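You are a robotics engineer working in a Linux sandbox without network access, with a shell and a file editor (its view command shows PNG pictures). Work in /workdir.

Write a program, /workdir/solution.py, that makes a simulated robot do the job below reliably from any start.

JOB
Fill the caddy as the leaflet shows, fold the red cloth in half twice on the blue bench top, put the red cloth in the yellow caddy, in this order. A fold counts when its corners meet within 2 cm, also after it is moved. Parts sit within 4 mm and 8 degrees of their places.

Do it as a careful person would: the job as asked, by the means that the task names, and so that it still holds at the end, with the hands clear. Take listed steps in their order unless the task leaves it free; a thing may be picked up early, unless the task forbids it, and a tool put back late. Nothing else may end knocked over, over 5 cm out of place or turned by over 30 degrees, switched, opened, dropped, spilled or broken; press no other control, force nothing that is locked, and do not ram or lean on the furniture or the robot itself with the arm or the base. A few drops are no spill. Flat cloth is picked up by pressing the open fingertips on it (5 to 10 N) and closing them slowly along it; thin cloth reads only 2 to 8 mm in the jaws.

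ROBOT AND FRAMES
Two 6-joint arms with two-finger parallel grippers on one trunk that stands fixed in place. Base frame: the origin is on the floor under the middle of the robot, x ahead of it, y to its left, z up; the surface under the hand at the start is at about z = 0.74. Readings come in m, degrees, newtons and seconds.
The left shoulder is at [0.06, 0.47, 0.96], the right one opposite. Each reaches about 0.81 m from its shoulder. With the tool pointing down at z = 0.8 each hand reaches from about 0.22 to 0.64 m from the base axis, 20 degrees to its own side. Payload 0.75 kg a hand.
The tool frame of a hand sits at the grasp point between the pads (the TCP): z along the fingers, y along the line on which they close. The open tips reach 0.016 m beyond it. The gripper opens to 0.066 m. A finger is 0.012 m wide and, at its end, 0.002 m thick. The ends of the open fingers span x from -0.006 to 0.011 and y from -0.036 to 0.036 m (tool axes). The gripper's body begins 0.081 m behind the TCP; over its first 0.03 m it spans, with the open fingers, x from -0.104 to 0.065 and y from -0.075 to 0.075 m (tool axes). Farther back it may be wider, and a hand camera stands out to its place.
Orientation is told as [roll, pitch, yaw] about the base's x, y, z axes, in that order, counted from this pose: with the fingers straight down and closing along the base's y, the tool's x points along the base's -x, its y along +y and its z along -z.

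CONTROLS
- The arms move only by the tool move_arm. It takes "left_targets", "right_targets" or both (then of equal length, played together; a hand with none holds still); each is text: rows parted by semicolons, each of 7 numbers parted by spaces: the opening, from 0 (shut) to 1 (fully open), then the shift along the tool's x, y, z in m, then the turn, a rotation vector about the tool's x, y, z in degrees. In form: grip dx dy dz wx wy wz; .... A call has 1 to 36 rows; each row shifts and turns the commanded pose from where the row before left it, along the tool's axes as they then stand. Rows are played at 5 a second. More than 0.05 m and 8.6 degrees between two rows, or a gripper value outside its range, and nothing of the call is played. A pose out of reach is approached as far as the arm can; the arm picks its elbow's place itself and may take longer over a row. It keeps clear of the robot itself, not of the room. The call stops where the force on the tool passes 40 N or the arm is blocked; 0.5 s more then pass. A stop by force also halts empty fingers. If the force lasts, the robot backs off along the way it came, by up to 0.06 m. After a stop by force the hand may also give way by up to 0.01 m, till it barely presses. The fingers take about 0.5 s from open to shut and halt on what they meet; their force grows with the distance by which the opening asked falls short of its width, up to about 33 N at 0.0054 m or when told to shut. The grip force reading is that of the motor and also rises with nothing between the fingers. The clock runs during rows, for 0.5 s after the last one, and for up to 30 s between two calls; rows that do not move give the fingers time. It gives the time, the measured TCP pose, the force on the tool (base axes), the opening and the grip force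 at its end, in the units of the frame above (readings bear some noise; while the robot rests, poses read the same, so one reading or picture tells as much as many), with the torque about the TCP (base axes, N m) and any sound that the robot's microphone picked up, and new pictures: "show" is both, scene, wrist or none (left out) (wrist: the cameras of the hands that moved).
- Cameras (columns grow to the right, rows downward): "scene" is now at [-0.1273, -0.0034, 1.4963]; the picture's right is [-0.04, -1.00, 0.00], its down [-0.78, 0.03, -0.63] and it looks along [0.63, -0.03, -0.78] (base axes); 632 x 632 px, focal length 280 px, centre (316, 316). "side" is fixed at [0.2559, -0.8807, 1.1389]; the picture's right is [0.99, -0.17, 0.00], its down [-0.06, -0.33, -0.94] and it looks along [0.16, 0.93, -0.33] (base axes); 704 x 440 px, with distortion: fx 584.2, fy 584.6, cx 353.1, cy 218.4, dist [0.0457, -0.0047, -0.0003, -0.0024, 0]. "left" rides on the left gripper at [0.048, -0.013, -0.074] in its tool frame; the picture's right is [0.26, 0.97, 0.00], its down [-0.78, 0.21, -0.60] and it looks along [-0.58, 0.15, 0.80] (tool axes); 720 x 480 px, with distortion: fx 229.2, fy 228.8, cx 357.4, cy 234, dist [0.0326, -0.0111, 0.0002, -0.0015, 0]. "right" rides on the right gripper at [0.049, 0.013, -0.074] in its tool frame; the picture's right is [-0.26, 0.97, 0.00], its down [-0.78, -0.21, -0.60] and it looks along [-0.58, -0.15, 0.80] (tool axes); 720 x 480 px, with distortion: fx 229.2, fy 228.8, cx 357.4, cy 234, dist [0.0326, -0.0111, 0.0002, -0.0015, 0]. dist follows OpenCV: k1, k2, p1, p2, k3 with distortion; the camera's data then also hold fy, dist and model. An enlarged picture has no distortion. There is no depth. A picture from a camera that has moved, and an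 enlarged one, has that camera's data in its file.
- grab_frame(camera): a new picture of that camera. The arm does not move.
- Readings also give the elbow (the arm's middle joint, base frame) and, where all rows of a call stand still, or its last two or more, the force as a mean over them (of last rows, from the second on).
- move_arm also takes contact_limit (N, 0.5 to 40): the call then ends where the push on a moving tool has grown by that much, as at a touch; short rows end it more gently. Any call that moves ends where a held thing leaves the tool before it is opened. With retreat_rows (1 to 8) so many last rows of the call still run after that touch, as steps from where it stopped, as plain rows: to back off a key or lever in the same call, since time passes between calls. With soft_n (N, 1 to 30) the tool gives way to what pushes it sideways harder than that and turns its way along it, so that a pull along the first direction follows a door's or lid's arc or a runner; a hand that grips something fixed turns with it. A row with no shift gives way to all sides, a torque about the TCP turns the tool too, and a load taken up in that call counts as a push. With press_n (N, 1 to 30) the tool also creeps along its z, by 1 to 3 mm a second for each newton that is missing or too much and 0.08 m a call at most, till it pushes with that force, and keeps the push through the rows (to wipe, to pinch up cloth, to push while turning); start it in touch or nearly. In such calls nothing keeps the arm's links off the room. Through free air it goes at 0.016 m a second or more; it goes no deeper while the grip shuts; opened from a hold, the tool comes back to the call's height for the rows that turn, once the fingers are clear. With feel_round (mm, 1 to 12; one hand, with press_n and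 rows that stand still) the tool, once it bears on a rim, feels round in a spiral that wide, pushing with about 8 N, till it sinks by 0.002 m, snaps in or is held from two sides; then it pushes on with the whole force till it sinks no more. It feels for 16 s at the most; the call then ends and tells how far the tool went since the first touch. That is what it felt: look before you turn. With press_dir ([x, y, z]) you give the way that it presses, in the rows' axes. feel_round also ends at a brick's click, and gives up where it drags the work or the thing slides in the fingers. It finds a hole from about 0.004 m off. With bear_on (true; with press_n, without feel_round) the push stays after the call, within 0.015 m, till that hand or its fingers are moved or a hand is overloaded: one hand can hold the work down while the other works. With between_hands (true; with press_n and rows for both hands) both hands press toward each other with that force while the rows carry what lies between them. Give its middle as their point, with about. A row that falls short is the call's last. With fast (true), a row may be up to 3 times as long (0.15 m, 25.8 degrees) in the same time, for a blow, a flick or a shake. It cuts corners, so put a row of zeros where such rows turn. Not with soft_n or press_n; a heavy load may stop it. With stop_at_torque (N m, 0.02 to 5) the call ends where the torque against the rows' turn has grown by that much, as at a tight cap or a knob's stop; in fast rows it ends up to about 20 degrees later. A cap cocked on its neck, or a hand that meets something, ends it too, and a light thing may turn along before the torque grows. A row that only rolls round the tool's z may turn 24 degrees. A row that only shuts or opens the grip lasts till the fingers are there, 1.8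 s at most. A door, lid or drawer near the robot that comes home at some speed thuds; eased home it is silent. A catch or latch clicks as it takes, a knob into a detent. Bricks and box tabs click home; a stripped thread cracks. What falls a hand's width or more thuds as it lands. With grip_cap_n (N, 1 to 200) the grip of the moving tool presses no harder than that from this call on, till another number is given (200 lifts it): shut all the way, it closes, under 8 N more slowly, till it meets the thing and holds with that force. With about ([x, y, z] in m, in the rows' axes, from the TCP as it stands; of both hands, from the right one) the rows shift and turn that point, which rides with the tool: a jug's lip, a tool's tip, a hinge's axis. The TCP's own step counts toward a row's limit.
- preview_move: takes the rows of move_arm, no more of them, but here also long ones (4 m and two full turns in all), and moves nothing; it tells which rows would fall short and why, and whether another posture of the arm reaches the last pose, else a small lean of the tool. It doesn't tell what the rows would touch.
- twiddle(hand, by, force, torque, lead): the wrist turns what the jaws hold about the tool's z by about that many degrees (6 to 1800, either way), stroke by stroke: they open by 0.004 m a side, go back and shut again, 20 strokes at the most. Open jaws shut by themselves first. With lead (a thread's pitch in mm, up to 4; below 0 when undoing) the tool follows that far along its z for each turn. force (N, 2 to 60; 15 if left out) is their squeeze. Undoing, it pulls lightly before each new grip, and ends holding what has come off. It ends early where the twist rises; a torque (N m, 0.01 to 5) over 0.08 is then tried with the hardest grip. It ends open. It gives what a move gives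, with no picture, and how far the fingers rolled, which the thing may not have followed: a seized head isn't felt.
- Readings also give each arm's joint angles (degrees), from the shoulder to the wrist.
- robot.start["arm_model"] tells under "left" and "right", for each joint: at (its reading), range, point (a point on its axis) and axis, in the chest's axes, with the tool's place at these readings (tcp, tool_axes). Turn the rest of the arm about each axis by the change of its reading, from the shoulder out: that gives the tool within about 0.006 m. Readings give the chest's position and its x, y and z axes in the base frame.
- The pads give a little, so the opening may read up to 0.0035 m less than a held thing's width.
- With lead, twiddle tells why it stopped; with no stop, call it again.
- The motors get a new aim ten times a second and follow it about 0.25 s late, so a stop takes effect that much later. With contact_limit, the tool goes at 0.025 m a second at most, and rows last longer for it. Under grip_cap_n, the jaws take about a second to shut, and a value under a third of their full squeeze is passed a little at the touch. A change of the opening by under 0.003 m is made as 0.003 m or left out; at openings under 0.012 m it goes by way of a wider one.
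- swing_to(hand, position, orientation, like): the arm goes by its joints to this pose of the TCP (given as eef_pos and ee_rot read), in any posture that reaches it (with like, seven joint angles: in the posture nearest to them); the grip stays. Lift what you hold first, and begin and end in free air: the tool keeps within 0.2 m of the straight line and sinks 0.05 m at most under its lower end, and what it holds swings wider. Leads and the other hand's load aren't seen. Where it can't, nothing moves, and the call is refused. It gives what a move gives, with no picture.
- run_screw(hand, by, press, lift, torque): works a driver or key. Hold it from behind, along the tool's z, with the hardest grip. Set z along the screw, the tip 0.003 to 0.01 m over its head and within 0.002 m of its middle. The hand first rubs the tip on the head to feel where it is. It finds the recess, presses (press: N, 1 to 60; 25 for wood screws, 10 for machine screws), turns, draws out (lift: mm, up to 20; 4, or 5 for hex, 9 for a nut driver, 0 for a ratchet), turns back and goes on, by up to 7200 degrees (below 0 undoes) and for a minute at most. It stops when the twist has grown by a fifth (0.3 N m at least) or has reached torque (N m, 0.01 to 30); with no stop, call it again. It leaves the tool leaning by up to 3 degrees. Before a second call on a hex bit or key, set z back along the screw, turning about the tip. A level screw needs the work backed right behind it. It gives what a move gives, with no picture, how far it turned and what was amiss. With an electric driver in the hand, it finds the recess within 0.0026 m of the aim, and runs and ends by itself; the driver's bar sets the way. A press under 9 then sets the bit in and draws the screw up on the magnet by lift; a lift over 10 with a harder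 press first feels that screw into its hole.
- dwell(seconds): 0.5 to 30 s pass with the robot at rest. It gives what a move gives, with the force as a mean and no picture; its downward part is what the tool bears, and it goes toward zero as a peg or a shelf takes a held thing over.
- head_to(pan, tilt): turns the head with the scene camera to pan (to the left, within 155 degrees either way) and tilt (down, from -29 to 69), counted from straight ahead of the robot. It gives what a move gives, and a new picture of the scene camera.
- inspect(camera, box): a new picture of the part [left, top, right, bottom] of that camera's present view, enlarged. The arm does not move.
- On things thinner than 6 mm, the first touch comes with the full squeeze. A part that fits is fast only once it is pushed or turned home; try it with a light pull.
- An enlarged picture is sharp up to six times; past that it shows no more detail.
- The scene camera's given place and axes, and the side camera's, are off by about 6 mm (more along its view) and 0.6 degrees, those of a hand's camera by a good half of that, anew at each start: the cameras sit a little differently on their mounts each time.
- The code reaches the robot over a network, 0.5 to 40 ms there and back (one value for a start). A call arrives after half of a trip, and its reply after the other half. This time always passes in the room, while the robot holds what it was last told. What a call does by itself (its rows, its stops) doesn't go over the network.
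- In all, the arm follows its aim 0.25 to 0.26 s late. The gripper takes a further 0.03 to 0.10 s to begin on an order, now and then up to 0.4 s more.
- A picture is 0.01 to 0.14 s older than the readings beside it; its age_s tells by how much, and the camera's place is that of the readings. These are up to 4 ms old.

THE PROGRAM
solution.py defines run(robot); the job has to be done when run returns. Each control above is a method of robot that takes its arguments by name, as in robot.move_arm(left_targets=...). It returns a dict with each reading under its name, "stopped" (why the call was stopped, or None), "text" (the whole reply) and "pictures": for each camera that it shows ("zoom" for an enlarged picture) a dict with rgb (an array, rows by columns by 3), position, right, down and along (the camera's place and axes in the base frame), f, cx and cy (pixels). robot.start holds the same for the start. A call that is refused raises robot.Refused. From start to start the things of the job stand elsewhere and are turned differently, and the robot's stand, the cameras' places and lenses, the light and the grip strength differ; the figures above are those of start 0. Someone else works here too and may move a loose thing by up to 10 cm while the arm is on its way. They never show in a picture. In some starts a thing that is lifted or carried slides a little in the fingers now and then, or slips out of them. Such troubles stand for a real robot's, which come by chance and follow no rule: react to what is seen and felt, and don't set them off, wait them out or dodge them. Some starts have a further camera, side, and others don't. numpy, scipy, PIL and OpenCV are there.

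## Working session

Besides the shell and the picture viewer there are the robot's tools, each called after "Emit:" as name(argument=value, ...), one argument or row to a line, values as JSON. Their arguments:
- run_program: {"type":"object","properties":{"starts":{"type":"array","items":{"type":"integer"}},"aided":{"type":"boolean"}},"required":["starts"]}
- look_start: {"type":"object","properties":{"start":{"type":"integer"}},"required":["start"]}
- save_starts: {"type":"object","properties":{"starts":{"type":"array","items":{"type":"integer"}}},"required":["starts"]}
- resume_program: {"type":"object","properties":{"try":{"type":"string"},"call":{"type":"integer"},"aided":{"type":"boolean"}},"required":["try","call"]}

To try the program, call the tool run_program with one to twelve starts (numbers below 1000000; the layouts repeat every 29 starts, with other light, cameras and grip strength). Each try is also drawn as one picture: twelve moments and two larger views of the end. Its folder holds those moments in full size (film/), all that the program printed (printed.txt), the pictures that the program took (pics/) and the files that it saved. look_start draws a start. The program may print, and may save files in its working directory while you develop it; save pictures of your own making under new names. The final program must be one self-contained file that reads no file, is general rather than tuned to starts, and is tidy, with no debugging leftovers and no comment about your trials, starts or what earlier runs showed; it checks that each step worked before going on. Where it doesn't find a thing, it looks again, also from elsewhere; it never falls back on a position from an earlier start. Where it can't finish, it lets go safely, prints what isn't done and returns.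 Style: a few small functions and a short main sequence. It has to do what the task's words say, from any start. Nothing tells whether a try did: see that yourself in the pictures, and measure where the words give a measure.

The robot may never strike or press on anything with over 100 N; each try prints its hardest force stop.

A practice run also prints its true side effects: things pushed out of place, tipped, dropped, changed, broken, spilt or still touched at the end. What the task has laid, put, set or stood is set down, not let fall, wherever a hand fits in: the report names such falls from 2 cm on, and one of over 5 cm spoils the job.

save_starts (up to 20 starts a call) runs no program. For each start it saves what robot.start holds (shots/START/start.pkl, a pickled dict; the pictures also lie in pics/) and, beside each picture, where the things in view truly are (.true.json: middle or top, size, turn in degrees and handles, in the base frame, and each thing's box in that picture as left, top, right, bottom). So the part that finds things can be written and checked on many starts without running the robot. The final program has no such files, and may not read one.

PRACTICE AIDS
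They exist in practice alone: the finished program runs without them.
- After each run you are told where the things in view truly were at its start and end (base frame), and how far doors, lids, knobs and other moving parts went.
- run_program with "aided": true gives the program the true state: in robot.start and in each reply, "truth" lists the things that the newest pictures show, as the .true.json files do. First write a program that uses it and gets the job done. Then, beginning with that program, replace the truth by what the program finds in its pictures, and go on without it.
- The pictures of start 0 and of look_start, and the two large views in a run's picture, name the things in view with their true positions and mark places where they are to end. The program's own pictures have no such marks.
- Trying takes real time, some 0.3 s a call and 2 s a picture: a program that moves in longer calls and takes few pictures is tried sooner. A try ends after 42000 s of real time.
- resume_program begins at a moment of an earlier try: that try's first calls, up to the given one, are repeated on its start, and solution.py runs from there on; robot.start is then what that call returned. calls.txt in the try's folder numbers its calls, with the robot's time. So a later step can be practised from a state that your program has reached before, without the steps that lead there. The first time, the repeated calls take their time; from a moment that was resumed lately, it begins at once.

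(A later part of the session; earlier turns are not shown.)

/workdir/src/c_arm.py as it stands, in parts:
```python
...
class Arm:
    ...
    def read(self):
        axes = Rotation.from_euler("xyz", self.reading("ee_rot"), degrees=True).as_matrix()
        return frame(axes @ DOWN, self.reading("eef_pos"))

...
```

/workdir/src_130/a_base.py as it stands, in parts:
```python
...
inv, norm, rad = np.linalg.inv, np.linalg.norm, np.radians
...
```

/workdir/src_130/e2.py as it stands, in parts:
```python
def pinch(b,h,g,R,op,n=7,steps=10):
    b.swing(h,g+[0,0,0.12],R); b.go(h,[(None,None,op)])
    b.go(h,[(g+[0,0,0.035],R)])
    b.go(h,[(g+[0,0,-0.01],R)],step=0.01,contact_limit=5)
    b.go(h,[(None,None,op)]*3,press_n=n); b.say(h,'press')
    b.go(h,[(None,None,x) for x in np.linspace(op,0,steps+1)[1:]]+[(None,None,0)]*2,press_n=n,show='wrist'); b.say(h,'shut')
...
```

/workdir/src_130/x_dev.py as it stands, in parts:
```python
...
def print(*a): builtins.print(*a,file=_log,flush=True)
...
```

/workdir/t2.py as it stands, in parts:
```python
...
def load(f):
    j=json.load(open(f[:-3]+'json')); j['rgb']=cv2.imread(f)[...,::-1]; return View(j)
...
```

```bash
cd /workdir && cat > st1.py <<'E'
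import glob,re,sys,numpy as np
rows=[]
for d in sorted(glob.glob('runs/1[0-9][0-9]_*/log.txt')):
    L=open(d).read().split('\n'); q=None; dr=None
    for i,l in enumerate(L):
        if l.startswith('Q '): q=re.findall(r't(\d+) (-?\d+) \[(-?\d+), (-?\d+)\] =(-?\d+) g(\d+)',l)
        if l.startswith('drawn') and q:
            dr=eval(l[6:]); 
            nxt=[x for x in L[i:i+12] if x.startswith('L down')]
            for k in (0,1): rows.append((d.split('/')[1],k,*map(int,q[k]),dr[k],len(nxt)))
            q=None
A=np.array([r[1:] for r in rows]); print(len(A))
for k in (0,1):
    B=A[A[:,0]==k]; print(k,'n',len(B),'mean',B.mean(0).round(1),'sd',B.std(0).round(1))
    C=B[B[:,-1]>0]; print(' acc',len(C),C.mean(0).round(1),C.std(0).round(1),'drawn err',(C[:,7]-C[:,3]).mean().round(1),(C[:,7]-C[:,3]).std().round(1))
for r in rows:
    if abs(r[6])>13 or not r[-1]: print(r)
E
python3 st1.py
```

```text
364
0 n 182 mean [ 0.   6.   0.3 22.9 19.4 -3.2 21.7 23.2  0.9] sd [ 0.   0.  15.   4.2  4.9 11.9  7.1  4.4  0.6]
 acc 145 [ 0.   6.  -0.8 22.8 20.1 -3.5 21.9 22.5  1.1] [ 0.   0.  15.5  4.   3.7 12.2  7.6  3.6  0.5] drawn err -0.2 2.5
1 n 182 mean [ 1.   9.2 -4.3 18.9 21.5 -1.7 22.9 18.1  0.9] sd [ 0.   4.8 11.9  4.4  6.5 14.7  1.8  8.8  0.6]
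 acc 145 [ 1.   8.7 -2.7 17.9 22.   1.4 22.8 15.6  1.1] [0.  4.4 9.3 2.4 3.8 7.7 1.8 3.4 0.5] drawn err -2.3 2.7
('100_start14', 0, 6, 12, 43, 9, -21, 20, 36, 0)
('100_start14', 1, 6, -6, 16, 32, 10, 23, 15, 0)
('100_start14', 0, 6, -6, 16, 24, 3, 26, 22, 0)
('100_start14', 1, 6, 1, 20, 21, 2, 26, 20, 0)
('100_start21', 0, 6, 1, 22, 25, 5, 26, 19, 0)
('100_start21', 1, 6, -3, 18, 22, 0, 26, 12, 0)
('100_start28', 0, 6, 6, 23, 22, 5, 26, 20, 0)
('100_start28', 1, 6, -3, 18, 23, 2, 26, 14, 0)
('100_start44', 0, 6, -6, 21, 26, 0, 24, 20, 0)
('100_start44', 1, 6, -7, 19, 23, -3, 24, 15, 0)
('101_start23', 1, 6, -23, 18, 23, -18, 22, 15, 1)
('101_start43', 0, 6, 8, 18, 24, 14, 20, 20, 1)
('103_start13', 0, 6, 8, 25, 17, -1, 19, 26, 0)
('103_start13', 1, 20, -17, 32, 39, -10, 22, 29, 0)
('103_start13', 0, 6, 13, 34, 17, -5, 19, 42, 0)
('103_start13', 1, 20, -13, 34, 11, -36, 22, 33, 0)
('103_start13', 0, 6, -2, 17, 15, -4, 22, 35, 0)
('103_start13', 1, 20, -12, 31, 32, -11, 22, 32, 0)
('103_start13', 0, 6, 6, 19, 12, -1, 22, 29, 0)
('103_start13', 1, 16, -39, 17, -3, -59, 22, 54, 0)
('103_start5', 0, 6, 8, 20, 20, 9, 25, 21, 0)
('103_start5', 1, 10, -15, 39, 27, -27, 27, 32, 0)
('103_start5', 0, 6, 13, 23, 17, 7, 25, 23, 0)
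('103_start5', 1, 10, -35, 13, -4, -53, 25, 47, 0)
('103_start5', 0, 6, 5, 20, 18, 4, 24, 21, 0)
('103_start5', 1, 10, -31, 40, -16, -87, 25, 77, 0)
('103_start5', 0, 6, 5, 21, 20, 4, 24, 21, 0)
('103_start5', 1, 16, -19, 19, 18, -20, 25, 38, 0)
('103_start5', 1, 14, 12, 16, 23, 19, 22, 11, 1)
('103_start8', 0, 6, -3, 21, 19, -4, 24, 21, 0)
('103_start8', 1, 14, -23, 39, 38, -24, 24, 34, 0)
('103_start8', 0, 6, 4, 22, 16, -2, 24, 22, 0)
('103_start8', 1, 14, -27, 32, 39, -20, 24, 33, 0)
('103_start8', 0, 6, -1, 19, 17, -4, 25, 20, 0)
('103_start8', 1, 12, -27, 27, 48, -5, 24, 28, 0)
('103_start8', 0, 6, -6, 18, 22, -2, 24, 22, 0)
('103_start8', 1, 16, -22, 34, 5, -51, 23, 41, 0)
('103_start8', 0, 6, -1, 19, 18, -2, 22, 23, 0)
('103_start8', 1, 16, -25, 31, 7, -50, 23, 39, 0)
('103_start8', 0, 6, 9, 17, 15, 7, 18, 22, 0)
('103_start8', 1, 20, -46, 22, 19, -49, 23, 40, 0)
('105_start12', 0, 6, -60, 14, 31, -43, 22, 13, 1)
('105_start13', 0, 6, -52, 14, 26, -40, 19, 11, 0)
('105_start13', 1, 12, -69, 19, 17, -71, 22, 31, 0)
('105_start13', 0, 6, 12, 24, 14, 1, 22, 34, 0)
('105_start13', 1, 18, -8, 13, 22, 1, 22, 14, 0)
('105_start13', 0, 6, 16, 28, 13, 1, 22, 35, 0)
('105_start13', 1, 22, 0, 25, 4, -21, 22, 46, 0)
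('105_start13', 0, 6, 11, 27, 25, 9, 19, 32, 0)
('105_start13', 1, 16, 6, 14, 18, 10, 22, 17, 0)
('105_start13', 0, 6, -60, 9, 29, -40, 19, 15, 1)
('105_start14', 0, 6, -49, 14, 28, -35, 23, 14, 1)
('105_start18', 0, 6, -43, 17, 28, -32, 22, 17, 1)
('105_start2', 0, 6, -51, 15, 26, -41, 20, 16, 1)
('105_start20', 0, 6, -64, 15, 30, -49, 20, 13, 1)
('105_start21', 0, 6, -40, 18, 25, -34, 22, 16, 1)
('105_start26', 0, 6, -46, 16, 26, -36, 22, 16, 1)
('105_start6', 0, 6, -42, 16, 23, -35, 20, 17, 1)
('105_start8', 0, 6, -46, 20, 21, -45, 19, 23, 1)
('105_start8', 1, 20, 67, 16, 18, 68, 22, 21, 1)
('106_start21', 0, 6, 18, 28, 31, 21, 19, 25, 1)
('110_start1', 0, 6, 17, 24, 17, 9, 19, 29, 0)
('110_start1', 1, 8, 7, 19, 20, 8, 22, 18, 0)
('111_start23', 0, 6, -10, 25, 20, -15, 20, 23, 1)
('112_start23', 0, 6, -11, 24, 20, -14, 24, 23, 1)
('115_start150', 0, 6, 20, 24, 19, 15, 17, 29, 0)
('115_start150', 1, 22, 8, 18, 20, 11, 24, 21, 0)
('116_start14', 0, 6, 14, 28, -21, -36, 0, 28, 0)
('116_start14', 1, 6, 10, 22, 18, 5, 23, 18, 0)
('116_start14', 0, 6, 4, 23, 14, -5, 20, 27, 0)
('116_start14', 1, 6, 5, 19, 19, 5, 23, 21, 0)
('116_start16', 0, 6, 12, 25, 20, 7, 21, 24, 0)
('116_start16', 1, 6, 5, 19, 21, 7, 21, 15, 0)
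('116_start19', 0, 6, 6, 25, 17, -1, 21, 28, 0)
('116_start19', 1, 6, 6, 21, 19, 4, 23, 19, 0)
('116_start22', 0, 6, 11, 28, 13, -4, 19, 29, 0)
('116_start22', 1, 6, -4, 19, 22, -1, 22, 19, 0)
('116_start22', 0, 6, 0, 26, 15, -11, 19, 28, 0)
('116_start22', 1, 6, -4, 16, 20, 0, 23, 17, 0)
('116_start28', 0, 6, 6, 24, 18, 0, 24, 24, 0)
('116_start28', 1, 6, 3, 18, 22, 7, 24, 14, 0)
('116_start44', 0, 6, -3, 22, 20, -5, 20, 22, 0)
('116_start44', 1, 6, 3, 20, 20, 3, 20, 17, 0)
('117_start161', 0, 6, 16, 27, 12, 1, 22, 30, 0)
('117_start161', 1, 6, 2, 21, 21, 2, 24, 19, 0)
('117_start162', 0, 6, 5, 22, 17, 0, 20, 30, 0)
('117_start162', 1, 6, 0, 18, 21, 3, 24, 15, 0)
('117_start162', 0, 6, 8, 24, 13, -3, 20, 28, 0)
('117_start162', 1, 6, 2, 19, 20, 3, 24, 14, 0)
('117_start172', 0, 6, -8, 25, 17, -15, 18, 23, 1)
('121_start201', 0, 6, -10, 23, 17, -16, 22, 24, 1)
('121_start212', 0, 6, -2, 26, 14, -14, 18, 29, 1)
('121_start223', 0, 6, -13, 24, 19, -18, 18, 26, 1)
('136_start251', 0, 6, -6, 20, 18, -7, 20, 24, 0)
('136_start251', 1, 6, -5, 20, 22, -3, 20, 59, 0)
('136_start256', 0, 6, -3, 30, 14, -18, 20, 27, 1)
('136_start260', 0, 6, 10, 11, 30, 29, 18, 12, 1)
```

```bash
cd /workdir && cat > st2.py <<'E'
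import glob,re,sys,numpy as np
R=[]
for d in sorted(glob.glob('runs/1[0-9][0-9]_*/log.txt')):
    n=d.split('/')[1]
    if int(n[:3])<int(sys.argv[1]): continue
    L=open(d).read().split('\n'); o={}
    for i,l in enumerate(L):
        if l.startswith('Q '): o['q']=[int(x) for x in re.findall(r'=(-?\d+)',l)]; o['A']=[int(x) for x in re.findall(r't\d+ (-?\d+)',l)]
        if l.startswith('drawn'): o['dr']=eval(l[6:])
        if l.startswith('F edge') and 'f2' not in o: o['e']=np.array(eval(re.search(r'(\[\[.*\]\])',l)[1]))
        if l.startswith('edge') and 'f2' not in o: o['len']=float(l.split()[-1]); o['miss']=l[5:l.index(']')+1]
        if l.startswith('  tool') and 'f2' not in o: t=np.array(eval(re.search(r'(\[\[.*\]\])',l)[1])); o['tab']=(-t[[0,3],2]).tolist(); o['gap']=float(l.split()[-2])
        if l.startswith('F mid'): o['gm']=float(l.split()[-1])
        if l.startswith('F fold2'): o['f2']=np.array(eval(re.search(r'(\[\[.*\]\])',l)[1])); o['d']=eval(re.search(r' d (\[.*?\])',l)[1]); o['S']=int(re.search(r' S (\d+)',l)[1])
        if l.startswith('C bay'): o['end']=int(re.search(r' S (\d+)',l)[1])
    if 'f2' in o:
        e=o['e']; f=o['f2']
        print(n[:3],n[9:].ljust(4),'Q',o.get('q'),'pairs',(e[1]-e[0])[:2].tolist(),(e[3]-e[2])[:2].tolist(),'tab',o['tab'],o['gap'],o['gm'],'z',f[:2,2].tolist(),'d',o['d'],'S',o['S'],o.get('end'),'*'*(max(o['S'],o.get('end',0))>=20)); R.append(o)
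G=[o for o in R if o['S']<40]
print(len(R),'d',np.mean([o['d'] for o in G],0),np.std([o['d'] for o in G],0),'tab',np.mean([o['tab'] for o in G],0),np.std([o['tab'] for o in G],0))
Q=np.array([o['q'] for o in G if 'q' in o]); print('Q',Q.mean(0),Q.std(0)); 
P=np.array([np.r_[(o['e'][1]-o['e'][0])[:2],(o['e'][3]-o['e'][2])[:2]] for o in G]); print('P',P.mean(0),P.std(0))
E
python3 st2.py 111 | sed 's/, /,/g'
```

```text
111 12   Q [-4,-5] pairs [6,-11] [-5,-14] tab [21,13] 0.003 0.0026 z [9,4] d [0,-5] S 18 None 
111 14   Q [2,5] pairs [3,-9] [1,-10] tab [19,11] 0.003 0.0023 z [10,5] d [1,5] S 14 None 
111 15   Q [-8,-1] pairs [2,-7] [-2,-12] tab [18,15] 0.0029 0.0024 z [10,4] d [-3,2] S 12 None 
111 16   Q [7,6] pairs [6,-10] [-3,-14] tab [21,13] 0.0024 0.0024 z [7,5] d [-2,-1] S 15 None 
111 19   Q [-4,5] pairs [3,-8] [3,-10] tab [22,13] 0.0029 0.0023 z [10,5] d [2,3] S 11 None 
111 21   Q [4,4] pairs [8,-10] [2,-13] tab [22,13] 0.0026 0.0022 z [8,5] d [-3,0] S 12 None 
111 22   Q [-8,0] pairs [4,-7] [5,-10] tab [16,11] 0.0028 0.0024 z [6,5] d [2,2] S 11 None 
111 23   Q [-15,-11] pairs [4,-6] [-1,-11] tab [18,13] 0.0029 0.0026 z [7,5] d [3,-1] S 11 None 
111 28   Q [-3,4] pairs [5,-9] [-2,-13] tab [22,11] 0.0032 0.0026 z [9,4] d [-5,1] S 15 None 
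111 44   Q [-5,0] pairs [3,-8] [1,-12] tab [26,19] 0.0024 0.0024 z [5,4] d [0,-5] S 17 None 
111 6    Q [4,6] pairs [4,-8] [1,-10] tab [21,14] 0.0028 0.0024 z [7,5] d [0,1] S 11 None 
112 12   Q [-4,-4] pairs [4,-8] [-1,-12] tab [17,11] 0.003 0.0026 z [12,5] d [-4,-1] S 18 None 
112 14   Q [1,4] pairs [5,-11] [-6,-14] tab [20,10] 0.0026 0.0026 z [8,5] d [-3,-1] S 17 None 
112 15   Q [-10,-3] pairs [1,-7] [3,-9] tab [31,40] 0.003 0.0026 z [7,5] d [5,-15] S 23 None *
112 16   Q [11,9] pairs [5,-11] [-7,-15] tab [21,11] 0.0024 0.0024 z [6,5] d [-1,1] S 16 None 
112 19   Q [-5,7] pairs [4,-8] [5,-11] tab [22,16] 0.0029 0.0023 z [6,5] d [2,2] S 12 None 
112 21   Q [0,4] pairs [3,-9] [3,-9] tab [22,14] 0.0026 0.0026 z [7,5] d [3,3] S 12 None 
112 22   Q [-9,-1] pairs [3,-6] [6,-9] tab [18,12] 0.0027 0.0024 z [9,5] d [2,5] S 12 None 
112 23   Q [-14,-12] pairs [3,-9] [4,-10] tab [15,7] 0.0032 0.0026 z [9,5] d [0,0] S 11 None 
112 28   Q [-2,7] pairs [4,-9] [4,-12] tab [24,16] 0.0027 0.0026 z [11,5] d [-1,0] S 13 None 
112 44   Q [-4,1] pairs [12,-13] [-12,-16] tab [26,15] 0.0024 0.0024 z [6,5] d [1,0] S 19 None 
112 6    Q [2,7] pairs [2,-9] [-1,-12] tab [23,15] 0.0027 0.0025 z [7,4] d [-3,-2] S 15 None 
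115 147  Q [1,0] pairs [1,-8] [3,-10] tab [25,17] 0.0027 0.0025 z [8,5] d [4,4] S 15 14 
115 150  Q [9,8] pairs [3,-8] [5,-10] tab [23,13] 0.0031 0.0024 z [5,5] d [3,8] S 18 18 
115 152  Q [-4,1] pairs [3,-11] [-5,-15] tab [19,8] 0.0028 0.0025 z [5,4] d [0,5] S 17 17 
115 157  Q [-5,-4] pairs [20,-11] [-7,-16] tab [25,12] 0.0025 0.0025 z [6,5] d [-7,-1] S 27 157 *
115 159  Q [-5,-3] pairs [3,-13] [-11,-15] tab [24,11] 0.0027 0.0024 z [7,4] d [5,14] S 31 31 *
115 160  Q [-12,-7] pairs [1,-10] [4,-9] tab [27,19] 0.0025 0.0025 z [7,5] d [4,7] S 16 16 
115 161  Q [1,4] pairs [2,-9] [5,-11] tab [21,14] 0.0029 0.0024 z [7,5] d [5,3] S 12 51 *
115 162  Q [0,1] pairs [1,-11] [-9,-13] tab [13,4] 0.0024 0.0024 z [7,4] d [0,9] S 20 22 *
115 163  Q [4,0] pairs [0,-6] [5,-7] tab [19,14] 0.003 0.0023 z [8,5] d [5,0] S 12 12 
115 169  Q [-13,1] pairs [1,-8] [2,-11] tab [22,13] 0.003 0.0025 z [5,4] d [0,5] S 14 13 
115 170  Q [2,1] pairs [7,-10] [-2,-12] tab [17,11] 0.0031 0.0022 z [6,5] d [-6,-1] S 16 11 
117 157  Q [0,-2] pairs [4,-10] [-5,-14] tab [22,14] 0.0025 0.0025 z [8,5] d [-2,-2] S 17 17 
117 159  Q [-8,-2] pairs [4,-10] [3,-12] tab [24,16] 0.0027 0.0024 z [12,5] d [4,0] S 14 None 
117 161  Q [2,2] pairs [7,-8] [3,-12] tab [20,12] 0.0029 0.0023 z [8,5] d [-10,6] S 20 22 *
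117 162  Q [-1,6] pairs [4,-8] [5,-12] tab [13,6] 0.0024 0.0024 z [6,4] d [-1,6] S 16 14 
117 172  Q [-15,-4] pairs [2,-8] [4,-11] tab [23,13] 0.0025 0.0024 z [5,5] d [2,5] S 15 None 
117 176  Q [-10,-1] pairs [5,-6] [2,-12] tab [20,11] 0.0027 0.0023 z [5,4] d [-1,-1] S 12 13 
117 177  Q [4,5] pairs [0,-8] [2,-9] tab [22,11] 0.0034 0.0025 z [10,4] d [0,4] S 12 14 
117 179  Q [12,9] pairs [1,-5] [2,-9] tab [24,14] 0.0026 0.0026 z [10,5] d [5,11] S 19 19 
117 182  Q [-1,2] pairs [0,-8] [-2,-7] tab [17,9] 0.0025 0.0022 z [8,5] d [3,6] S 14 10 
117 187  Q [-6,0] pairs [2,-11] [-4,-13] tab [21,12] 0.003 0.0024 z [7,5] d [0,-1] S 14 None 
118 161  Q None pairs [7,-8] [2,-12] tab [19,13] 0.0024 0.0023 z [6,5] d [-5,-3] S 14 None 
119 159  Q None pairs [4,-13] [-12,-15] tab [26,16] 0.0024 0.0024 z [10,3] d [3,-4] S 21 None *
121 188  Q [-3,0] pairs [2,-3] [2,-11] tab [-6,22] 0.0029 0.0029 z [9,5] d [0,10] S 19 20 *
121 201  Q [-16,-7] pairs [5,-9] [1,-10] tab [17,9] 0.003 0.0025 z [8,4] d [-5,2] S 12 12 
121 203  Q [11,7] pairs [1,-8] [2,-8] tab [18,9] 0.0026 0.0024 z [6,4] d [-2,5] S 14 16 
121 204  Q [4,2] pairs [10,-9] [8,-12] tab [13,1] 0.0026 0.0022 z [6,5] d [-18,-6] S 29 29 *
121 209  Q [2,3] pairs [4,-10] [-2,-13] tab [25,17] 0.0027 0.0023 z [8,5] d [0,-5] S 18 21 *
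121 212  Q [-14,-3] pairs [3,-9] [-1,-12] tab [21,15] 0.0028 0.0024 z [6,5] d [-2,-4] S 14 15 
121 213  Q [2,4] pairs [4,-9] [0,-12] tab [11,5] 0.0029 0.0025 z [6,4] d [-5,1] S 12 15 
121 214  Q [-1,3] pairs [4,-11] [3,-7] tab [19,7] 0.0025 0.0023 z [9,5] d [0,6] S 15 14 
121 216  Q [-6,0] pairs [3,-10] [-7,-12] tab [22,11] 0.0025 0.0023 z [8,5] d [1,0] S 14 14 
121 223  Q [-18,-11] pairs [2,-10] [1,-9] tab [23,13] 0.0031 0.0022 z [6,4] d [-1,1] S 9 10 
121 224  Q [-7,-6] pairs [2,-9] [0,-11] tab [23,16] 0.0025 0.0022 z [8,4] d [-2,-5] S 16 10 
121 225  Q [1,5] pairs [3,-9] [-4,-13] tab [22,13] 0.0027 0.0025 z [5,4] d [-2,-2] S 14 12 
134 240  Q [-10,-3] pairs [4,-9] [2,-11] tab [18,9] 0.0026 0.0026 z [10,5] d [2,1] S 11 13 
134 241  Q [-8,-2] pairs [3,-9] [-2,-12] tab [19,11] 0.003 0.0023 z [12,4] d [-3,-2] S 17 11 
134 242  Q [0,0] pairs [9,-11] [11,-14] tab [15,5] 0.0026 0.0024 z [9,4] d [0,3] S 18 16 
134 243  Q [0,6] pairs [3,-9] [7,-8] tab [20,10] 0.0026 0.0024 z [10,5] d [2,3] S 11 11 
134 244  Q [2,0] pairs [7,-11] [-2,-14] tab [20,11] 0.0029 0.0026 z [6,5] d [-3,-6] S 22 20 *
134 245  Q [2,5] pairs [2,-6] [4,-9] tab [16,8] 0.0029 0.0024 z [14,5] d [-1,4] S 14 12 
134 246  Q [5,8] pairs [4,-7] [3,-11] tab [19,13] 0.0026 0.0024 z [9,5] d [2,-1] S 13 14 
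134 247  Q [-11,-6] pairs [2,-8] [2,-10] tab [23,16] 0.0027 0.0025 z [8,5] d [3,-1] S 12 12 
134 248  Q [10,7] pairs [0,-8] [5,-9] tab [23,16] 0.003 0.0025 z [7,5] d [7,2] S 14 10 
134 249  Q [3,5] pairs [0,-7] [3,-8] tab [18,10] 0.0029 0.0023 z [7,4] d [0,3] S 10 13 
134 250  Q [2,-2] pairs [5,-12] [-6,-14] tab [18,6] 0.0029 0.0025 z [8,5] d [-4,-1] S 18 15 
136 240  Q [-8,-2] pairs [7,-8] [4,-11] tab [18,11] 0.0026 0.0022 z [7,5] d [2,3] S 14 14 
136 243  Q [0,3] pairs [0,-10] [4,-10] tab [19,8] 0.0028 0.0024 z [13,5] d [2,7] S 15 13 
136 251  Q [-4,0] pairs [6,-12] [3,-14] tab [20,9] 0.0027 0.0023 z [6,4] d [-4,-7] S 20 22 *
136 252  Q [-5,-2] pairs [3,-11] [-13,-15] tab [19,9] 0.0028 0.0024 z [7,5] d [2,0] S 17 12 
136 253  Q [-2,-1] pairs [4,-9] [-5,-12] tab [19,12] 0.0026 0.0023 z [7,4] d [3,-2] S 13 9 
136 254  Q [-4,-3] pairs [4,-8] [2,-10] tab [18,13] 0.0029 0.0023 z [10,5] d [2,-2] S 13 13 
136 255  Q [-3,0] pairs [3,-9] [-3,-12] tab [20,13] 0.0025 0.0025 z [9,4] d [0,-9] S 22 18 *
136 256  Q [-18,-4] pairs [0,-8] [5,-9] tab [15,8] 0.0026 0.0023 z [7,4] d [2,1] S 10 11 
136 257  Q [0,0] pairs [4,-10] [-1,-13] tab [12,1] 0.0022 0.0017 z [7,7] d [-19,86] S 180 166 *
136 258  Q [-3,3] pairs [6,-7] [-1,-12] tab [20,13] 0.0024 0.0021 z [30,5] d [0,10] S 35 12 *
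136 259  Q [-11,3] pairs [-5,-8] [-1,-9] tab [18,10] 0.0032 0.0024 z [6,4] d [-1,2] S 10 10 
136 260  Q [29,-5] pairs [-36,3] [5,4] tab [10,19] 0.0025 0.0023 z [6,5] d [-14,-3] S 36 34 *
80 d [-0.37974684  1.03797468] [4.00412382 4.66997693] tab [19.79746835 12.32911392] [4.66709393 4.78849232]
Q [-2.44155844  0.72727273] [7.69464902 4.68386666]
P [  3.16455696  -8.74683544   0.2278481  -11.20253165] [5.42014615 2.25280896 4.77851035 2.74843913]
```

```bash
cd /workdir && cat > st3.py <<'E'
import glob,re,sys,numpy as np
np.set_printoptions(linewidth=200,suppress=True,precision=1)
R=[]
def arr(l): return np.array(eval(re.search(r'(\[\[.*?\]\])',l)[1]))
def vec(s): return np.array([float(x) for x in s.replace(',',' ').split()])
for d in sorted(glob.glob('runs/1[0-9][0-9]_*/log.txt')):
    n=d.split('/')[1]
    if int(n[:3])<int(sys.argv[1]): continue
    L=open(d).read().split('\n'); o=dict(n=n)
    for i,l in enumerate(L):
        if 'f2' in o: break
        B=re.findall(r'\[([^\[\]]*)\]',l)
        if l.startswith('Q '): o['q']=[int(x) for x in re.findall(r'=(-?\d+)',l)]; o['tilt']=int(re.findall(r't(\d+)',l)[1])
        if l.startswith('L hang'): o['hang']=np.array([vec(b) for b in B[:4]])
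        if l.startswith('L down'): o['down']=np.array([vec(b) for b in B[:4]]); o.pop('rel',None)
        if l.startswith('C see') and 'down' in o and 'rel' not in o: o['rel']=np.r_[[[0,0,0]],arr(l)]; o['size']=vec(re.findall(r'size \[(.*?)\]',L[i+1])[0])
        if l.startswith('F edge'): o['e']=arr(l)
        if l.startswith('edge'): o['len']=float(l.split()[-1])*1e3; o['miss']=vec(B[0])
        if l.startswith('shut l') and 'e' in o: o['shut']=vec(B[1])
        if l.startswith('F shut'): o['fs']=arr(l)
        if l.startswith('  tool'): o['tool']=arr(l)
        if l.startswith('drift'): o['drift']=vec(B[1])
        if l.startswith('switch'): o['sw']=vec(B[0])
        if l.startswith('laid l'): o['laid']=vec(B[1])
        if l.startswith('F laid'): o['fl']=arr(l)
        if l.startswith('F fold2'): o['f2']=arr(l); o['S']=int(re.search(r' S (\d+)',l)[1])
    if 'f2' in o: R.append(o)
if __name__=='__main__':
  if sys.argv[2]=='1':
    for o in R:
        if 'down' in o:
            h,w,r=o['hang'],o['down'],o['rel']
            print(o['n'][:3],o['n'][9:],'t',o['tilt'],'hang',*(h[:,2]).astype(int),'down',*w[:,0].astype(int),'|',*(w[1]-w[0])[:2].astype(int),*(w[3]-w[2])[:2].astype(int),'| after',*(r[3]-r[0])[:2],*(r[2]-r[1])[:2],'size',*o['size'].astype(int),int(o['len']))
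  else:
    T=[]
    for o in R:
        if o['S']>33: continue
        plan=34+o['miss'][1]-10.5
        low=o['f2'][2:,1].mean(); 
        T.append([o['f2'][:2,1].mean()-low, low+o['len']-(o['drift'][1]-2.5), -o['tool'][[0,3],2].mean()-plan, o['e'][:2,1].mean(), o['shut'][1],o['shut'][2], o['laid'][1],o['laid'][2], o['fl'][:2,1].mean()+o['len']-o['drift'][1], (o['f2']-o['fl'])[:2,1].mean(), o['len'], o['miss'][1],o['drift'][1],o['sw'][1],(o['e'][3]-o['e'][2])[1]])
    T=np.array(T); names='dy low tab eY shutY shutZ laidY laidZ flap release len miss drift sw pair'.split()
    for i,n in enumerate(names): print(n.ljust(8),T[:,i].mean().round(1),T[:,i].std().round(1),'corr',np.corrcoef(T.T)[i].round(2)*10)
E
python3 st3.py 115 1; python3 st3.py 111 2
```

```text
115 147 t 16 hang -130 -123 -131 -126 down 127 128 126 129 | 1 -13 3 -11 | after 0 -14 3 -10 size 138 379 389
115 150 t 18 hang -130 -124 -131 -126 down 121 124 118 125 | 3 -13 7 -10 | after 3 -14 5 -10 size 137 381 389
115 152 t 6 hang -129 -124 -131 -117 down 125 128 128 124 | 3 -15 -4 -14 | after 3 -15 -4 -14 size 144 380 393
115 157 t 6 hang -129 -132 -132 -119 down 98 121 135 127 | 23 -17 -8 -17 | after 21 -15 -8 -17 size 142 383 392
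115 159 t 6 hang -128 -123 -135 -118 down 129 133 130 119 | 4 -17 -11 -16 | after 4 -17 -11 -16 size 138 380 395
115 160 t 6 hang -130 -122 -133 -129 down 134 134 130 134 | 0 -14 4 -9 | after 1 -14 4 -9 size 138 379 389
115 161 t 6 hang -129 -124 -130 -113 down 127 128 121 129 | 1 -12 8 -11 | after 1 -12 6 -11 size 136 379 391
115 162 t 8 hang -130 -122 -132 -119 down 128 129 120 111 | 1 -14 -9 -12 | after 0 -14 -9 -12 size 141 381 395
115 163 t 10 hang -129 -122 -131 -128 down 124 123 122 128 | -1 -10 6 -7 | after 0 -10 5 -6 size 138 379 387
115 169 t 10 hang -129 -124 -132 -120 down 134 136 126 128 | 2 -12 2 -10 | after 2 -12 2 -11 size 138 381 391
115 170 t 16 hang -128 -128 -131 -120 down 121 129 123 120 | 8 -13 -3 -12 | after 7 -13 -2 -12 size 140 384 394
117 157 t 6 hang -130 -123 -134 -119 down 122 127 134 130 | 5 -15 -4 -13 | after 5 -14 -5 -14 size 145 380 393
117 159 t 6 hang -126 -122 -133 -120 down 130 134 128 131 | 4 -13 3 -12 | after 4 -13 3 -12 size 135 383 392
117 161 t 6 hang -130 -123 -132 -123 down 122 129 127 129 | 7 -12 2 -13 | after 7 -11 3 -13 size 136 379 392
117 162 t 6 hang -127 -123 -132 -126 down 128 130 121 128 | 2 -11 7 -11 | after 3 -11 5 -12 size 136 385 394
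117 172 t 18 hang -127 -120 -133 -128 down 132 133 128 134 | 1 -12 6 -10 | after 3 -11 5 -11 size 135 380 390
117 176 t 20 hang -129 -123 -133 -119 down 129 132 123 126 | 3 -13 3 -12 | after 4 -13 3 -11 size 140 378 393
117 177 t 18 hang -127 -121 -134 -129 down 125 125 125 127 | 0 -14 2 -10 | after 0 -14 3 -10 size 138 380 390
117 179 t 22 hang -128 -122 -131 -129 down 122 123 125 127 | 1 -13 2 -9 | after 2 -13 2 -10 size 138 377 389
117 182 t 12 hang -129 -122 -133 -124 down 128 128 128 126 | 0 -13 -2 -8 | after 1 -13 -2 -8 size 138 378 386
117 187 t 16 hang -129 -122 -133 -119 down 129 131 133 129 | 2 -13 -4 -12 | after 2 -13 -4 -12 size 145 380 392
121 188 t 6 hang -128 -122 -133 -121 down 127 129 120 122 | 2 -14 2 -11 | after 2 -14 2 -11 size 141 380 391
121 201 t 14 hang -128 -123 -136 -133 down 134 138 134 135 | 4 -12 1 -10 | after 5 -12 1 -10 size 137 380 390
121 203 t 8 hang -129 -121 -135 -130 down 123 125 124 126 | 2 -11 2 -8 | after 2 -11 3 -9 size 138 383 391
121 204 t 8 hang -129 -131 -132 -120 down 118 129 112 120 | 11 -16 8 -12 | after 9 -16 9 -12 size 137 385 398
121 209 t 6 hang -128 -121 -132 -117 down 126 128 129 127 | 2 -12 -2 -13 | after 3 -13 -1 -13 size 142 376 390
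121 212 t 6 hang -127 -122 -133 -117 down 134 137 134 133 | 3 -13 -1 -13 | after 2 -13 -1 -13 size 136 382 392
121 213 t 16 hang -130 -124 -134 -121 down 125 130 128 129 | 5 -13 1 -13 | after 4 -13 0 -12 size 139 384 394
121 214 t 12 hang -128 -124 -131 -126 down 121 125 124 129 | 4 -15 5 -7 | after 4 -15 4 -7 size 136 381 388
121 216 t 18 hang -129 -123 -133 -118 down 131 134 134 126 | 3 -14 -8 -13 | after 2 -14 -7 -13 size 143 379 392
121 223 t 6 hang -129 -121 -133 -129 down 137 138 133 134 | 1 -13 1 -8 | after 2 -13 1 -8 size 139 379 389
121 224 t 6 hang -127 -120 -133 -118 down 130 132 136 135 | 2 -12 -1 -11 | after 1 -12 -1 -11 size 139 378 390
121 225 t 6 hang -130 -123 -135 -126 down 127 130 129 126 | 3 -13 -3 -14 | after 3 -13 -3 -13 size 145 380 394
134 240 t 14 hang -129 -121 -134 -128 down 127 130 130 132 | 3 -12 2 -10 | after 4 -12 2 -10 size 135 381 391
134 241 t 6 hang -127 -125 -133 -118 down 127 131 133 131 | 4 -13 -2 -12 | after 4 -13 -2 -11 size 139 382 392
134 242 t 14 hang -128 -131 -132 -126 down 121 130 116 129 | 9 -17 13 -14 | after 8 -16 11 -14 size 136 382 396
134 243 t 10 hang -129 -122 -131 -119 down 127 130 110 117 | 3 -13 7 -10 | after 2 -12 6 -10 size 135 378 390
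134 244 t 6 hang -130 -122 -135 -121 down 120 127 124 121 | 7 -15 -3 -14 | after 7 -15 -3 -14 size 143 382 393
134 245 t 16 hang -128 -122 -134 -130 down 125 129 124 129 | 4 -10 5 -8 | after 2 -10 5 -9 size 137 380 390
134 246 t 6 hang -126 -120 -131 -127 down 123 128 123 127 | 5 -10 4 -11 | after 5 -10 4 -11 size 136 378 390
134 247 t 8 hang -131 -123 -133 -128 down 131 133 129 131 | 2 -13 2 -10 | after 2 -12 3 -10 size 136 383 390
134 248 t 6 hang -128 -123 -130 -120 down 123 123 113 119 | 0 -13 6 -10 | after 0 -14 5 -10 size 139 378 390
134 249 t 8 hang -130 -122 -133 -129 down 126 126 124 127 | 0 -11 3 -8 | after 1 -10 3 -9 size 139 383 391
134 250 t 8 hang -130 -124 -133 -120 down 121 126 120 113 | 5 -14 -7 -13 | after 5 -14 -7 -14 size 142 379 393
136 240 t 16 hang -128 -126 -133 -129 down 127 135 124 127 | 8 -11 3 -10 | after 8 -11 4 -11 size 135 376 390
136 243 t 10 hang -128 -122 -132 -129 down 126 128 120 126 | 2 -13 6 -10 | after 1 -14 4 -10 size 137 382 391
136 251 t 6 hang -127 -127 -130 -118 down 131 136 113 115 | 5 -16 2 -14 | after 5 -16 4 -14 size 144 377 394
136 252 t 6 hang -130 -125 -133 -113 down 129 132 129 116 | 3 -16 -13 -13 | after 3 -15 -11 -14 size 140 375 394
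136 253 t 6 hang -128 -123 -132 -118 down 125 129 133 128 | 4 -12 -5 -13 | after 4 -12 -5 -12 size 145 379 391
136 254 t 6 hang -130 -125 -132 -128 down 127 132 129 131 | 5 -10 2 -11 | after 4 -10 3 -10 size 135 381 391
136 255 t 6 hang -128 -122 -132 -118 down 128 131 123 119 | 3 -13 -4 -13 | after 3 -13 -3 -12 size 144 381 395
136 256 t 14 hang -126 -120 -131 -127 down 136 136 124 130 | 0 -11 6 -7 | after 1 -11 5 -8 size 138 378 388
136 257 t 14 hang -129 -123 -132 -119 down 121 125 130 129 | 4 -13 -1 -12 | after 4 -13 -1 -13 size 139 384 394
136 258 t 12 hang -129 -122 -131 -119 down 124 129 130 131 | 5 -11 1 -12 | after 6 -11 0 -11 size 134 382 391
136 259 t 22 hang -127 -121 -133 -129 down 131 127 132 131 | -4 -13 -1 -8 | after -3 -13 -1 -9 size 147 370 390
136 260 t 6 hang -150 -104 -133 -127 down 151 114 126 132 | -37 2 6 3 | after -36 2 6 3 size 156 380 385Traceback (most recent call last):
  File "/workdir/st3.py", line 22, in <module>
    if l.startswith('drift'): o['drift']=vec(B[1])
                                             ~^^^
IndexError: list index out of range
```

```bash
cd /workdir && sed -i "s/o\['drift'\]=vec(B\[1\])/o['drift']=vec(B[-1])/" st3.py && python3 st3.py 115 2; cat > st4.py <<'E'
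import sys; sys.argv=['','111','0']
from st3 import *
import pickle
out=[]
for o in R:
    if 'hang' not in o: continue
    try: f=open(f"runs/{o['n']}/pinch.pkl",'rb')
    except: continue
    while True:
        try: p=pickle.load(f)
        except EOFError: break
    c=p['own']; u=c[0]-c[1]+c[3]-c[2]; u/=np.linalg.norm(u)
    il=(c[[0,3]].mean(0)-p['tips'][0])@u*1e3; ir=(p['tips'][1]-c[[1,2]].mean(0))@u*1e3
    r=o['rel']
    out.append((round(ir,1),o['tilt'],round(il,1),o['n'],o['hang'][:,2].astype(int).tolist(),(p['A'][1]*1e3).round().tolist(),(p['C'][1]*1e3).round().tolist(),p['gaps'][1],(r[2]-r[1])[:2].tolist()))
for x in sorted(out): print(*x)
E
python3 st4.py | sed 's/, /,/g; s/\.0,/,/g; s/\.0]/]/g; s/_start/ /'
```

```text
dy       1.5 4.6 corr [10.  -3.9 -1.9  0.7  3.8  2.6  0.  -1.2  5.3 -1.1 -2.7  0.5  2.3 -0.6  3.2]
low      3.8 4.5 corr [-3.9 10.   5.2  6.3  0.5  2.2 -0.9  0.6  3.2  1.9 -1.4 -1.7 -4.3 -0.  -0.5]
tab      -7.1 3.5 corr [-1.9  5.2 10.   8.2 -3.3 -0.7 -1.7  0.2 -0.1  3.9 -3.4 -2.9  1.1  2.8 -0.3]
eY       -8.3 4.2 corr [ 0.7  6.3  8.2 10.   0.3  1.4  0.1  1.   4.3  1.2 -5.  -2.7  0.   3.   0.7]
shutY    1.5 1.3 corr [ 3.8  0.5 -3.3  0.3 10.   3.  -0.3  1.1  4.8 -2.5 -1.6 -0.6 -1.5 -1.1  1.7]
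shutZ    5.2 1.2 corr [ 2.6  2.2 -0.7  1.4  3.  10.  -1.   0.5  2.7  1.3 -0.7  0.7 -3.7 -1.5  0.6]
laidY    -0.1 0.6 corr [ 0.  -0.9 -1.7  0.1 -0.3 -1.  10.  -2.4  0.9 -2.4 -1.   0.8 -0.   1.4  0.9]
laidZ    -0.3 0.8 corr [-1.2  0.6  0.2  1.   1.1  0.5 -2.4 10.   0.9 -2.1  1.2  0.   0.8  0.3 -3.4]
flap     6.0 6.3 corr [ 5.3  3.2 -0.1  4.3  4.8  2.7  0.9  0.9 10.  -5.8 -2.1 -1.1 -0.6 -0.5  0.8]
release  -3.3 4.0 corr [-1.1  1.9  3.9  1.2 -2.5  1.3 -2.4 -2.1 -5.8 10.  -1.5  0.3 -1.2  0.1  1.9]
len      391.5 2.3 corr [-2.7 -1.4 -3.4 -5.  -1.6 -0.7 -1.   1.2 -2.1 -1.5 10.  -0.1  0.5 -0.3 -7.5]
miss     -1.0 2.1 corr [ 0.5 -1.7 -2.9 -2.7 -0.6  0.7  0.8  0.  -1.1  0.3 -0.1 10.  -0.5 -3.3  0.4]
drift    3.9 3.7 corr [ 2.3 -4.3  1.1  0.  -1.5 -3.7 -0.   0.8 -0.6 -1.2  0.5 -0.5 10.   2.3 -2.3]
sw       0.3 2.1 corr [-0.6 -0.   2.8  3.  -1.1 -1.5  1.4  0.3 -0.5  0.1 -0.3 -3.3  2.3 10.  -2.6]
pair     -11.3 2.2 corr [ 3.2 -0.5 -0.3  0.7  1.7  0.6  0.9 -3.4  0.8  1.9 -7.5  0.4 -2.3 -2.6 10. ]
1.0 6 16.5 117 159 [-126,-122,-133,-120] [147,152] [128,131] 0.0024 [3,-12]
1.3 18 23.6 117 172 [-127,-120,-133,-128] [143,154] [127,131] 0.0021 [5,-11]
1.8 6 14.4 115 161 [-129,-124,-130,-113] [149,150] [132,128] 0.0022 [6,-11]
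1.8 20 17.1 117 176 [-129,-123,-133,-119] [146,152] [130,130] 0.0025 [3,-11]
1.9 6 15.8 134 241 [-127,-125,-133,-118] [147,152] [129,130] 0.0023 [-2,-11]
2.3 22 19.9 136 259 [-127,-121,-133,-129] [147,151] [128,126] 0.0022 [-1,-9]
2.9 6 16.9 121 209 [-128,-121,-132,-117] [150,150] [130,126] 0.0023 [-1,-13]
3.0 6 15.8 112 19 [-130,-125,-131,-128] [149,150] [132,126] 0.0021 [4,-11]
3.1 16 22.3 115 147 [-130,-123,-131,-126] [146,151] [130,129] 0.0022 [3,-10]
3.2 6 16.4 134 246 [-126,-120,-131,-127] [151,146] [133,125] 0.002 [4,-11]
3.6 10 19.6 115 169 [-129,-124,-132,-120] [147,150] [130,129] 0.0025 [2,-11]
3.7 18 23.1 121 216 [-129,-123,-133,-118] [145,150] [129,129] 0.0023 [-7,-13]
3.8 6 17.9 121 212 [-127,-122,-133,-117] [144,154] [126,129] 0.0021 [-1,-13]
4.0 6 19.8 121 225 [-130,-123,-135,-126] [149,150] [132,127] 0.0025 [-3,-13]
4.1 6 18.3 111 19 [-131,-125,-131,-118] [150,149] [132,126] 0.0021 [3,-10]
4.2 6 19.3 111 44 [-129,-123,-134,-117] [149,150] [126,127] 0.0024 [0,-12]
4.9 6 19.4 115 159 [-128,-123,-135,-118] [148,151] [127,131] 0.0024 [-11,-16]
4.9 16 19.1 136 240 [-128,-126,-133,-129] [144,150] [128,130] 0.0026 [4,-11]
5.2 16 23.4 117 187 [-129,-122,-133,-119] [146,149] [128,128] 0.0022 [-4,-12]
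5.3 6 16.1 112 28 [-131,-126,-131,-118] [150,148] [132,124] 0.0024 [5,-12]
5.3 10 16.8 134 243 [-129,-122,-131,-119] [149,149] [132,127] 0.0022 [6,-10]
5.4 6 15.6 136 252 [-130,-125,-133,-113] [149,149] [126,129] 0.0024 [-11,-14]
5.6 6 11.5 115 152 [-129,-124,-131,-117] [146,153] [128,128] 0.0022 [-4,-14]
5.6 6 18.0 121 224 [-127,-120,-133,-118] [144,155] [126,132] 0.0024 [-1,-11]
5.7 6 16.0 111 28 [-130,-125,-132,-119] [148,150] [131,126] 0.0026 [-1,-13]
5.7 12 16.7 121 214 [-128,-124,-131,-126] [146,151] [130,128] 0.0023 [4,-7]
5.7 14 20.0 134 240 [-129,-121,-134,-128] [146,148] [127,130] 0.0022 [2,-10]
6.0 6 18.0 121 223 [-129,-121,-133,-129] [141,157] [124,135] 0.0022 [1,-8]
6.1 14 14.1 136 257 [-129,-123,-132,-119] [147,150] [129,128] 0.0022 [-1,-13]
6.2 6 13.5 115 157 [-129,-132,-132,-119] [147,152] [128,131] 0.0022 [-8,-17]
6.4 6 19.4 112 44 [-129,-123,-134,-110] [149,149] [129,129] 0.0024 [-12,-16]
6.5 6 10.8 136 260 [-150,-104,-133,-127] [145,153] [127,132] 0.0021 [6,3]
6.6 6 21.7 115 160 [-130,-122,-133,-129] [144,154] [126,132] 0.0022 [4,-9]
6.7 8 19.5 121 203 [-129,-121,-135,-130] [152,142] [133,126] 0.0024 [3,-9]
6.8 6 14.4 112 12 [-131,-127,-132,-119] [147,152] [127,132] 0.0026 [-2,-13]
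7.4 6 13.0 136 253 [-128,-123,-132,-118] [143,153] [128,129] 0.0023 [-5,-12]
7.5 6 14.6 111 6 [-128,-123,-132,-128] [151,146] [132,127] 0.0022 [2,-10]
7.5 22 20.5 117 179 [-128,-122,-131,-129] [153,146] [134,126] 0.0026 [2,-10]
7.6 6 11.4 111 23 [-130,-125,-132,-128] [140,158] [124,136] 0.0024 [-3,-12]
7.6 6 20.7 111 15 [-129,-124,-128,-116] [148,150] [127,128] 0.0022 [-4,-12]
7.7 16 16.1 134 245 [-128,-122,-134,-130] [148,146] [132,127] 0.0022 [5,-9]
7.8 14 15.9 134 242 [-128,-131,-132,-126] [149,150] [129,129] 0.0022 [11,-14]
7.9 6 8.2 117 162 [-127,-123,-132,-126] [147,145] [131,126] 0.002 [5,-12]
7.9 6 19.6 112 15 [-130,-123,-131,-126] [145,152] [128,131] 0.0024 [2,-9]
8.0 14 16.3 136 256 [-126,-120,-131,-127] [145,154] [127,131] 0.0023 [5,-8]
8.1 6 17.1 134 244 [-130,-122,-135,-121] [147,152] [130,129] 0.0026 [-3,-14]
8.1 18 13.8 115 150 [-130,-124,-131,-126] [154,141] [133,125] 0.002 [5,-10]
8.2 6 14.5 111 22 [-129,-127,-131,-129] [146,152] [129,130] 0.0023 [6,-8]
8.3 8 15.7 134 247 [-131,-123,-133,-128] [144,155] [127,132] 0.0023 [3,-10]
8.3 12 18.0 117 182 [-129,-122,-133,-124] [149,145] [129,127] 0.0017 [-2,-8]
8.4 6 9.5 112 14 [-127,-123,-134,-120] [151,148] [131,127] 0.0023 [-6,-14]
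8.4 6 11.0 111 14 [-127,-122,-133,-128] [150,147] [132,127] 0.0026 [2,-11]
8.5 6 15.1 117 157 [-130,-123,-134,-119] [146,152] [127,128] 0.0023 [-5,-14]
8.6 16 10.9 121 213 [-130,-124,-134,-121] [147,151] [131,127] 0.0023 [0,-12]
8.7 6 12.2 112 22 [-130,-124,-132,-120] [145,153] [128,129] 0.0023 [6,-10]
8.7 6 12.9 136 255 [-128,-122,-132,-118] [147,151] [130,130] 0.0022 [-3,-12]
8.8 6 14.6 112 16 [-126,-126,-131,-119] [154,145] [133,124] 0.0024 [-6,-15]
8.9 10 16.8 136 243 [-128,-122,-132,-129] [151,147] [131,128] 0.0022 [4,-10]
9.0 12 16.9 136 258 [-129,-122,-131,-119] [146,148] [131,128] 0.0021 [0,-11]
9.4 6 12.2 112 6 [-129,-123,-132,-125] [152,146] [132,125] 0.0022 [-1,-11]
9.5 16 15.2 115 170 [-128,-128,-131,-120] [148,150] [130,129] 0.0022 [-2,-12]
9.6 6 14.1 121 188 [-128,-122,-133,-121] [146,153] [129,129] 0.0023 [2,-11]
9.6 14 14.4 121 201 [-128,-123,-136,-133] [146,150] [125,132] 0.0023 [1,-10]
10.0 6 16.5 117 161 [-130,-123,-132,-123] [145,149] [129,127] 0.002 [3,-13]
10.0 6 19.6 134 248 [-128,-123,-130,-120] [154,144] [132,124] 0.0025 [5,-10]
10.2 8 14.7 134 249 [-130,-122,-133,-129] [152,142] [131,126] 0.0021 [3,-9]
10.4 6 14.6 111 16 [-129,-126,-134,-126] [151,147] [132,126] 0.0024 [-4,-14]
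10.4 10 15.1 115 163 [-129,-122,-131,-128] [146,148] [130,129] 0.0022 [5,-6]
11.1 6 18.4 136 251 [-127,-127,-130,-118] [143,142] [128,128] 0.0023 [4,-14]
11.4 8 14.8 134 250 [-130,-124,-133,-120] [143,152] [129,130] 0.0023 [-7,-14]
11.4 18 14.6 117 177 [-127,-121,-134,-129] [152,146] [132,127] 0.0022 [3,-10]
11.6 6 15.0 111 12 [-131,-126,-132,-119] [146,153] [125,130] 0.0022 [-5,-13]
12.6 6 15.5 112 21 [-126,-124,-131,-126] [151,148] [131,127] 0.0022 [3,-9]
12.9 6 10.8 112 23 [-130,-124,-133,-129] [144,154] [123,136] 0.0024 [4,-9]
13.2 6 13.3 136 254 [-130,-125,-132,-128] [147,151] [128,130] 0.0023 [3,-10]
13.3 8 12.4 115 162 [-130,-122,-132,-119] [149,145] [129,128] 0.002 [-9,-12]
13.4 6 17.0 111 21 [-128,-121,-130,-118] [150,148] [131,128] 0.0022 [2,-13]
14.2 8 7.3 121 204 [-129,-131,-132,-120] [148,146] [130,128] 0.0022 [9,-12]
```

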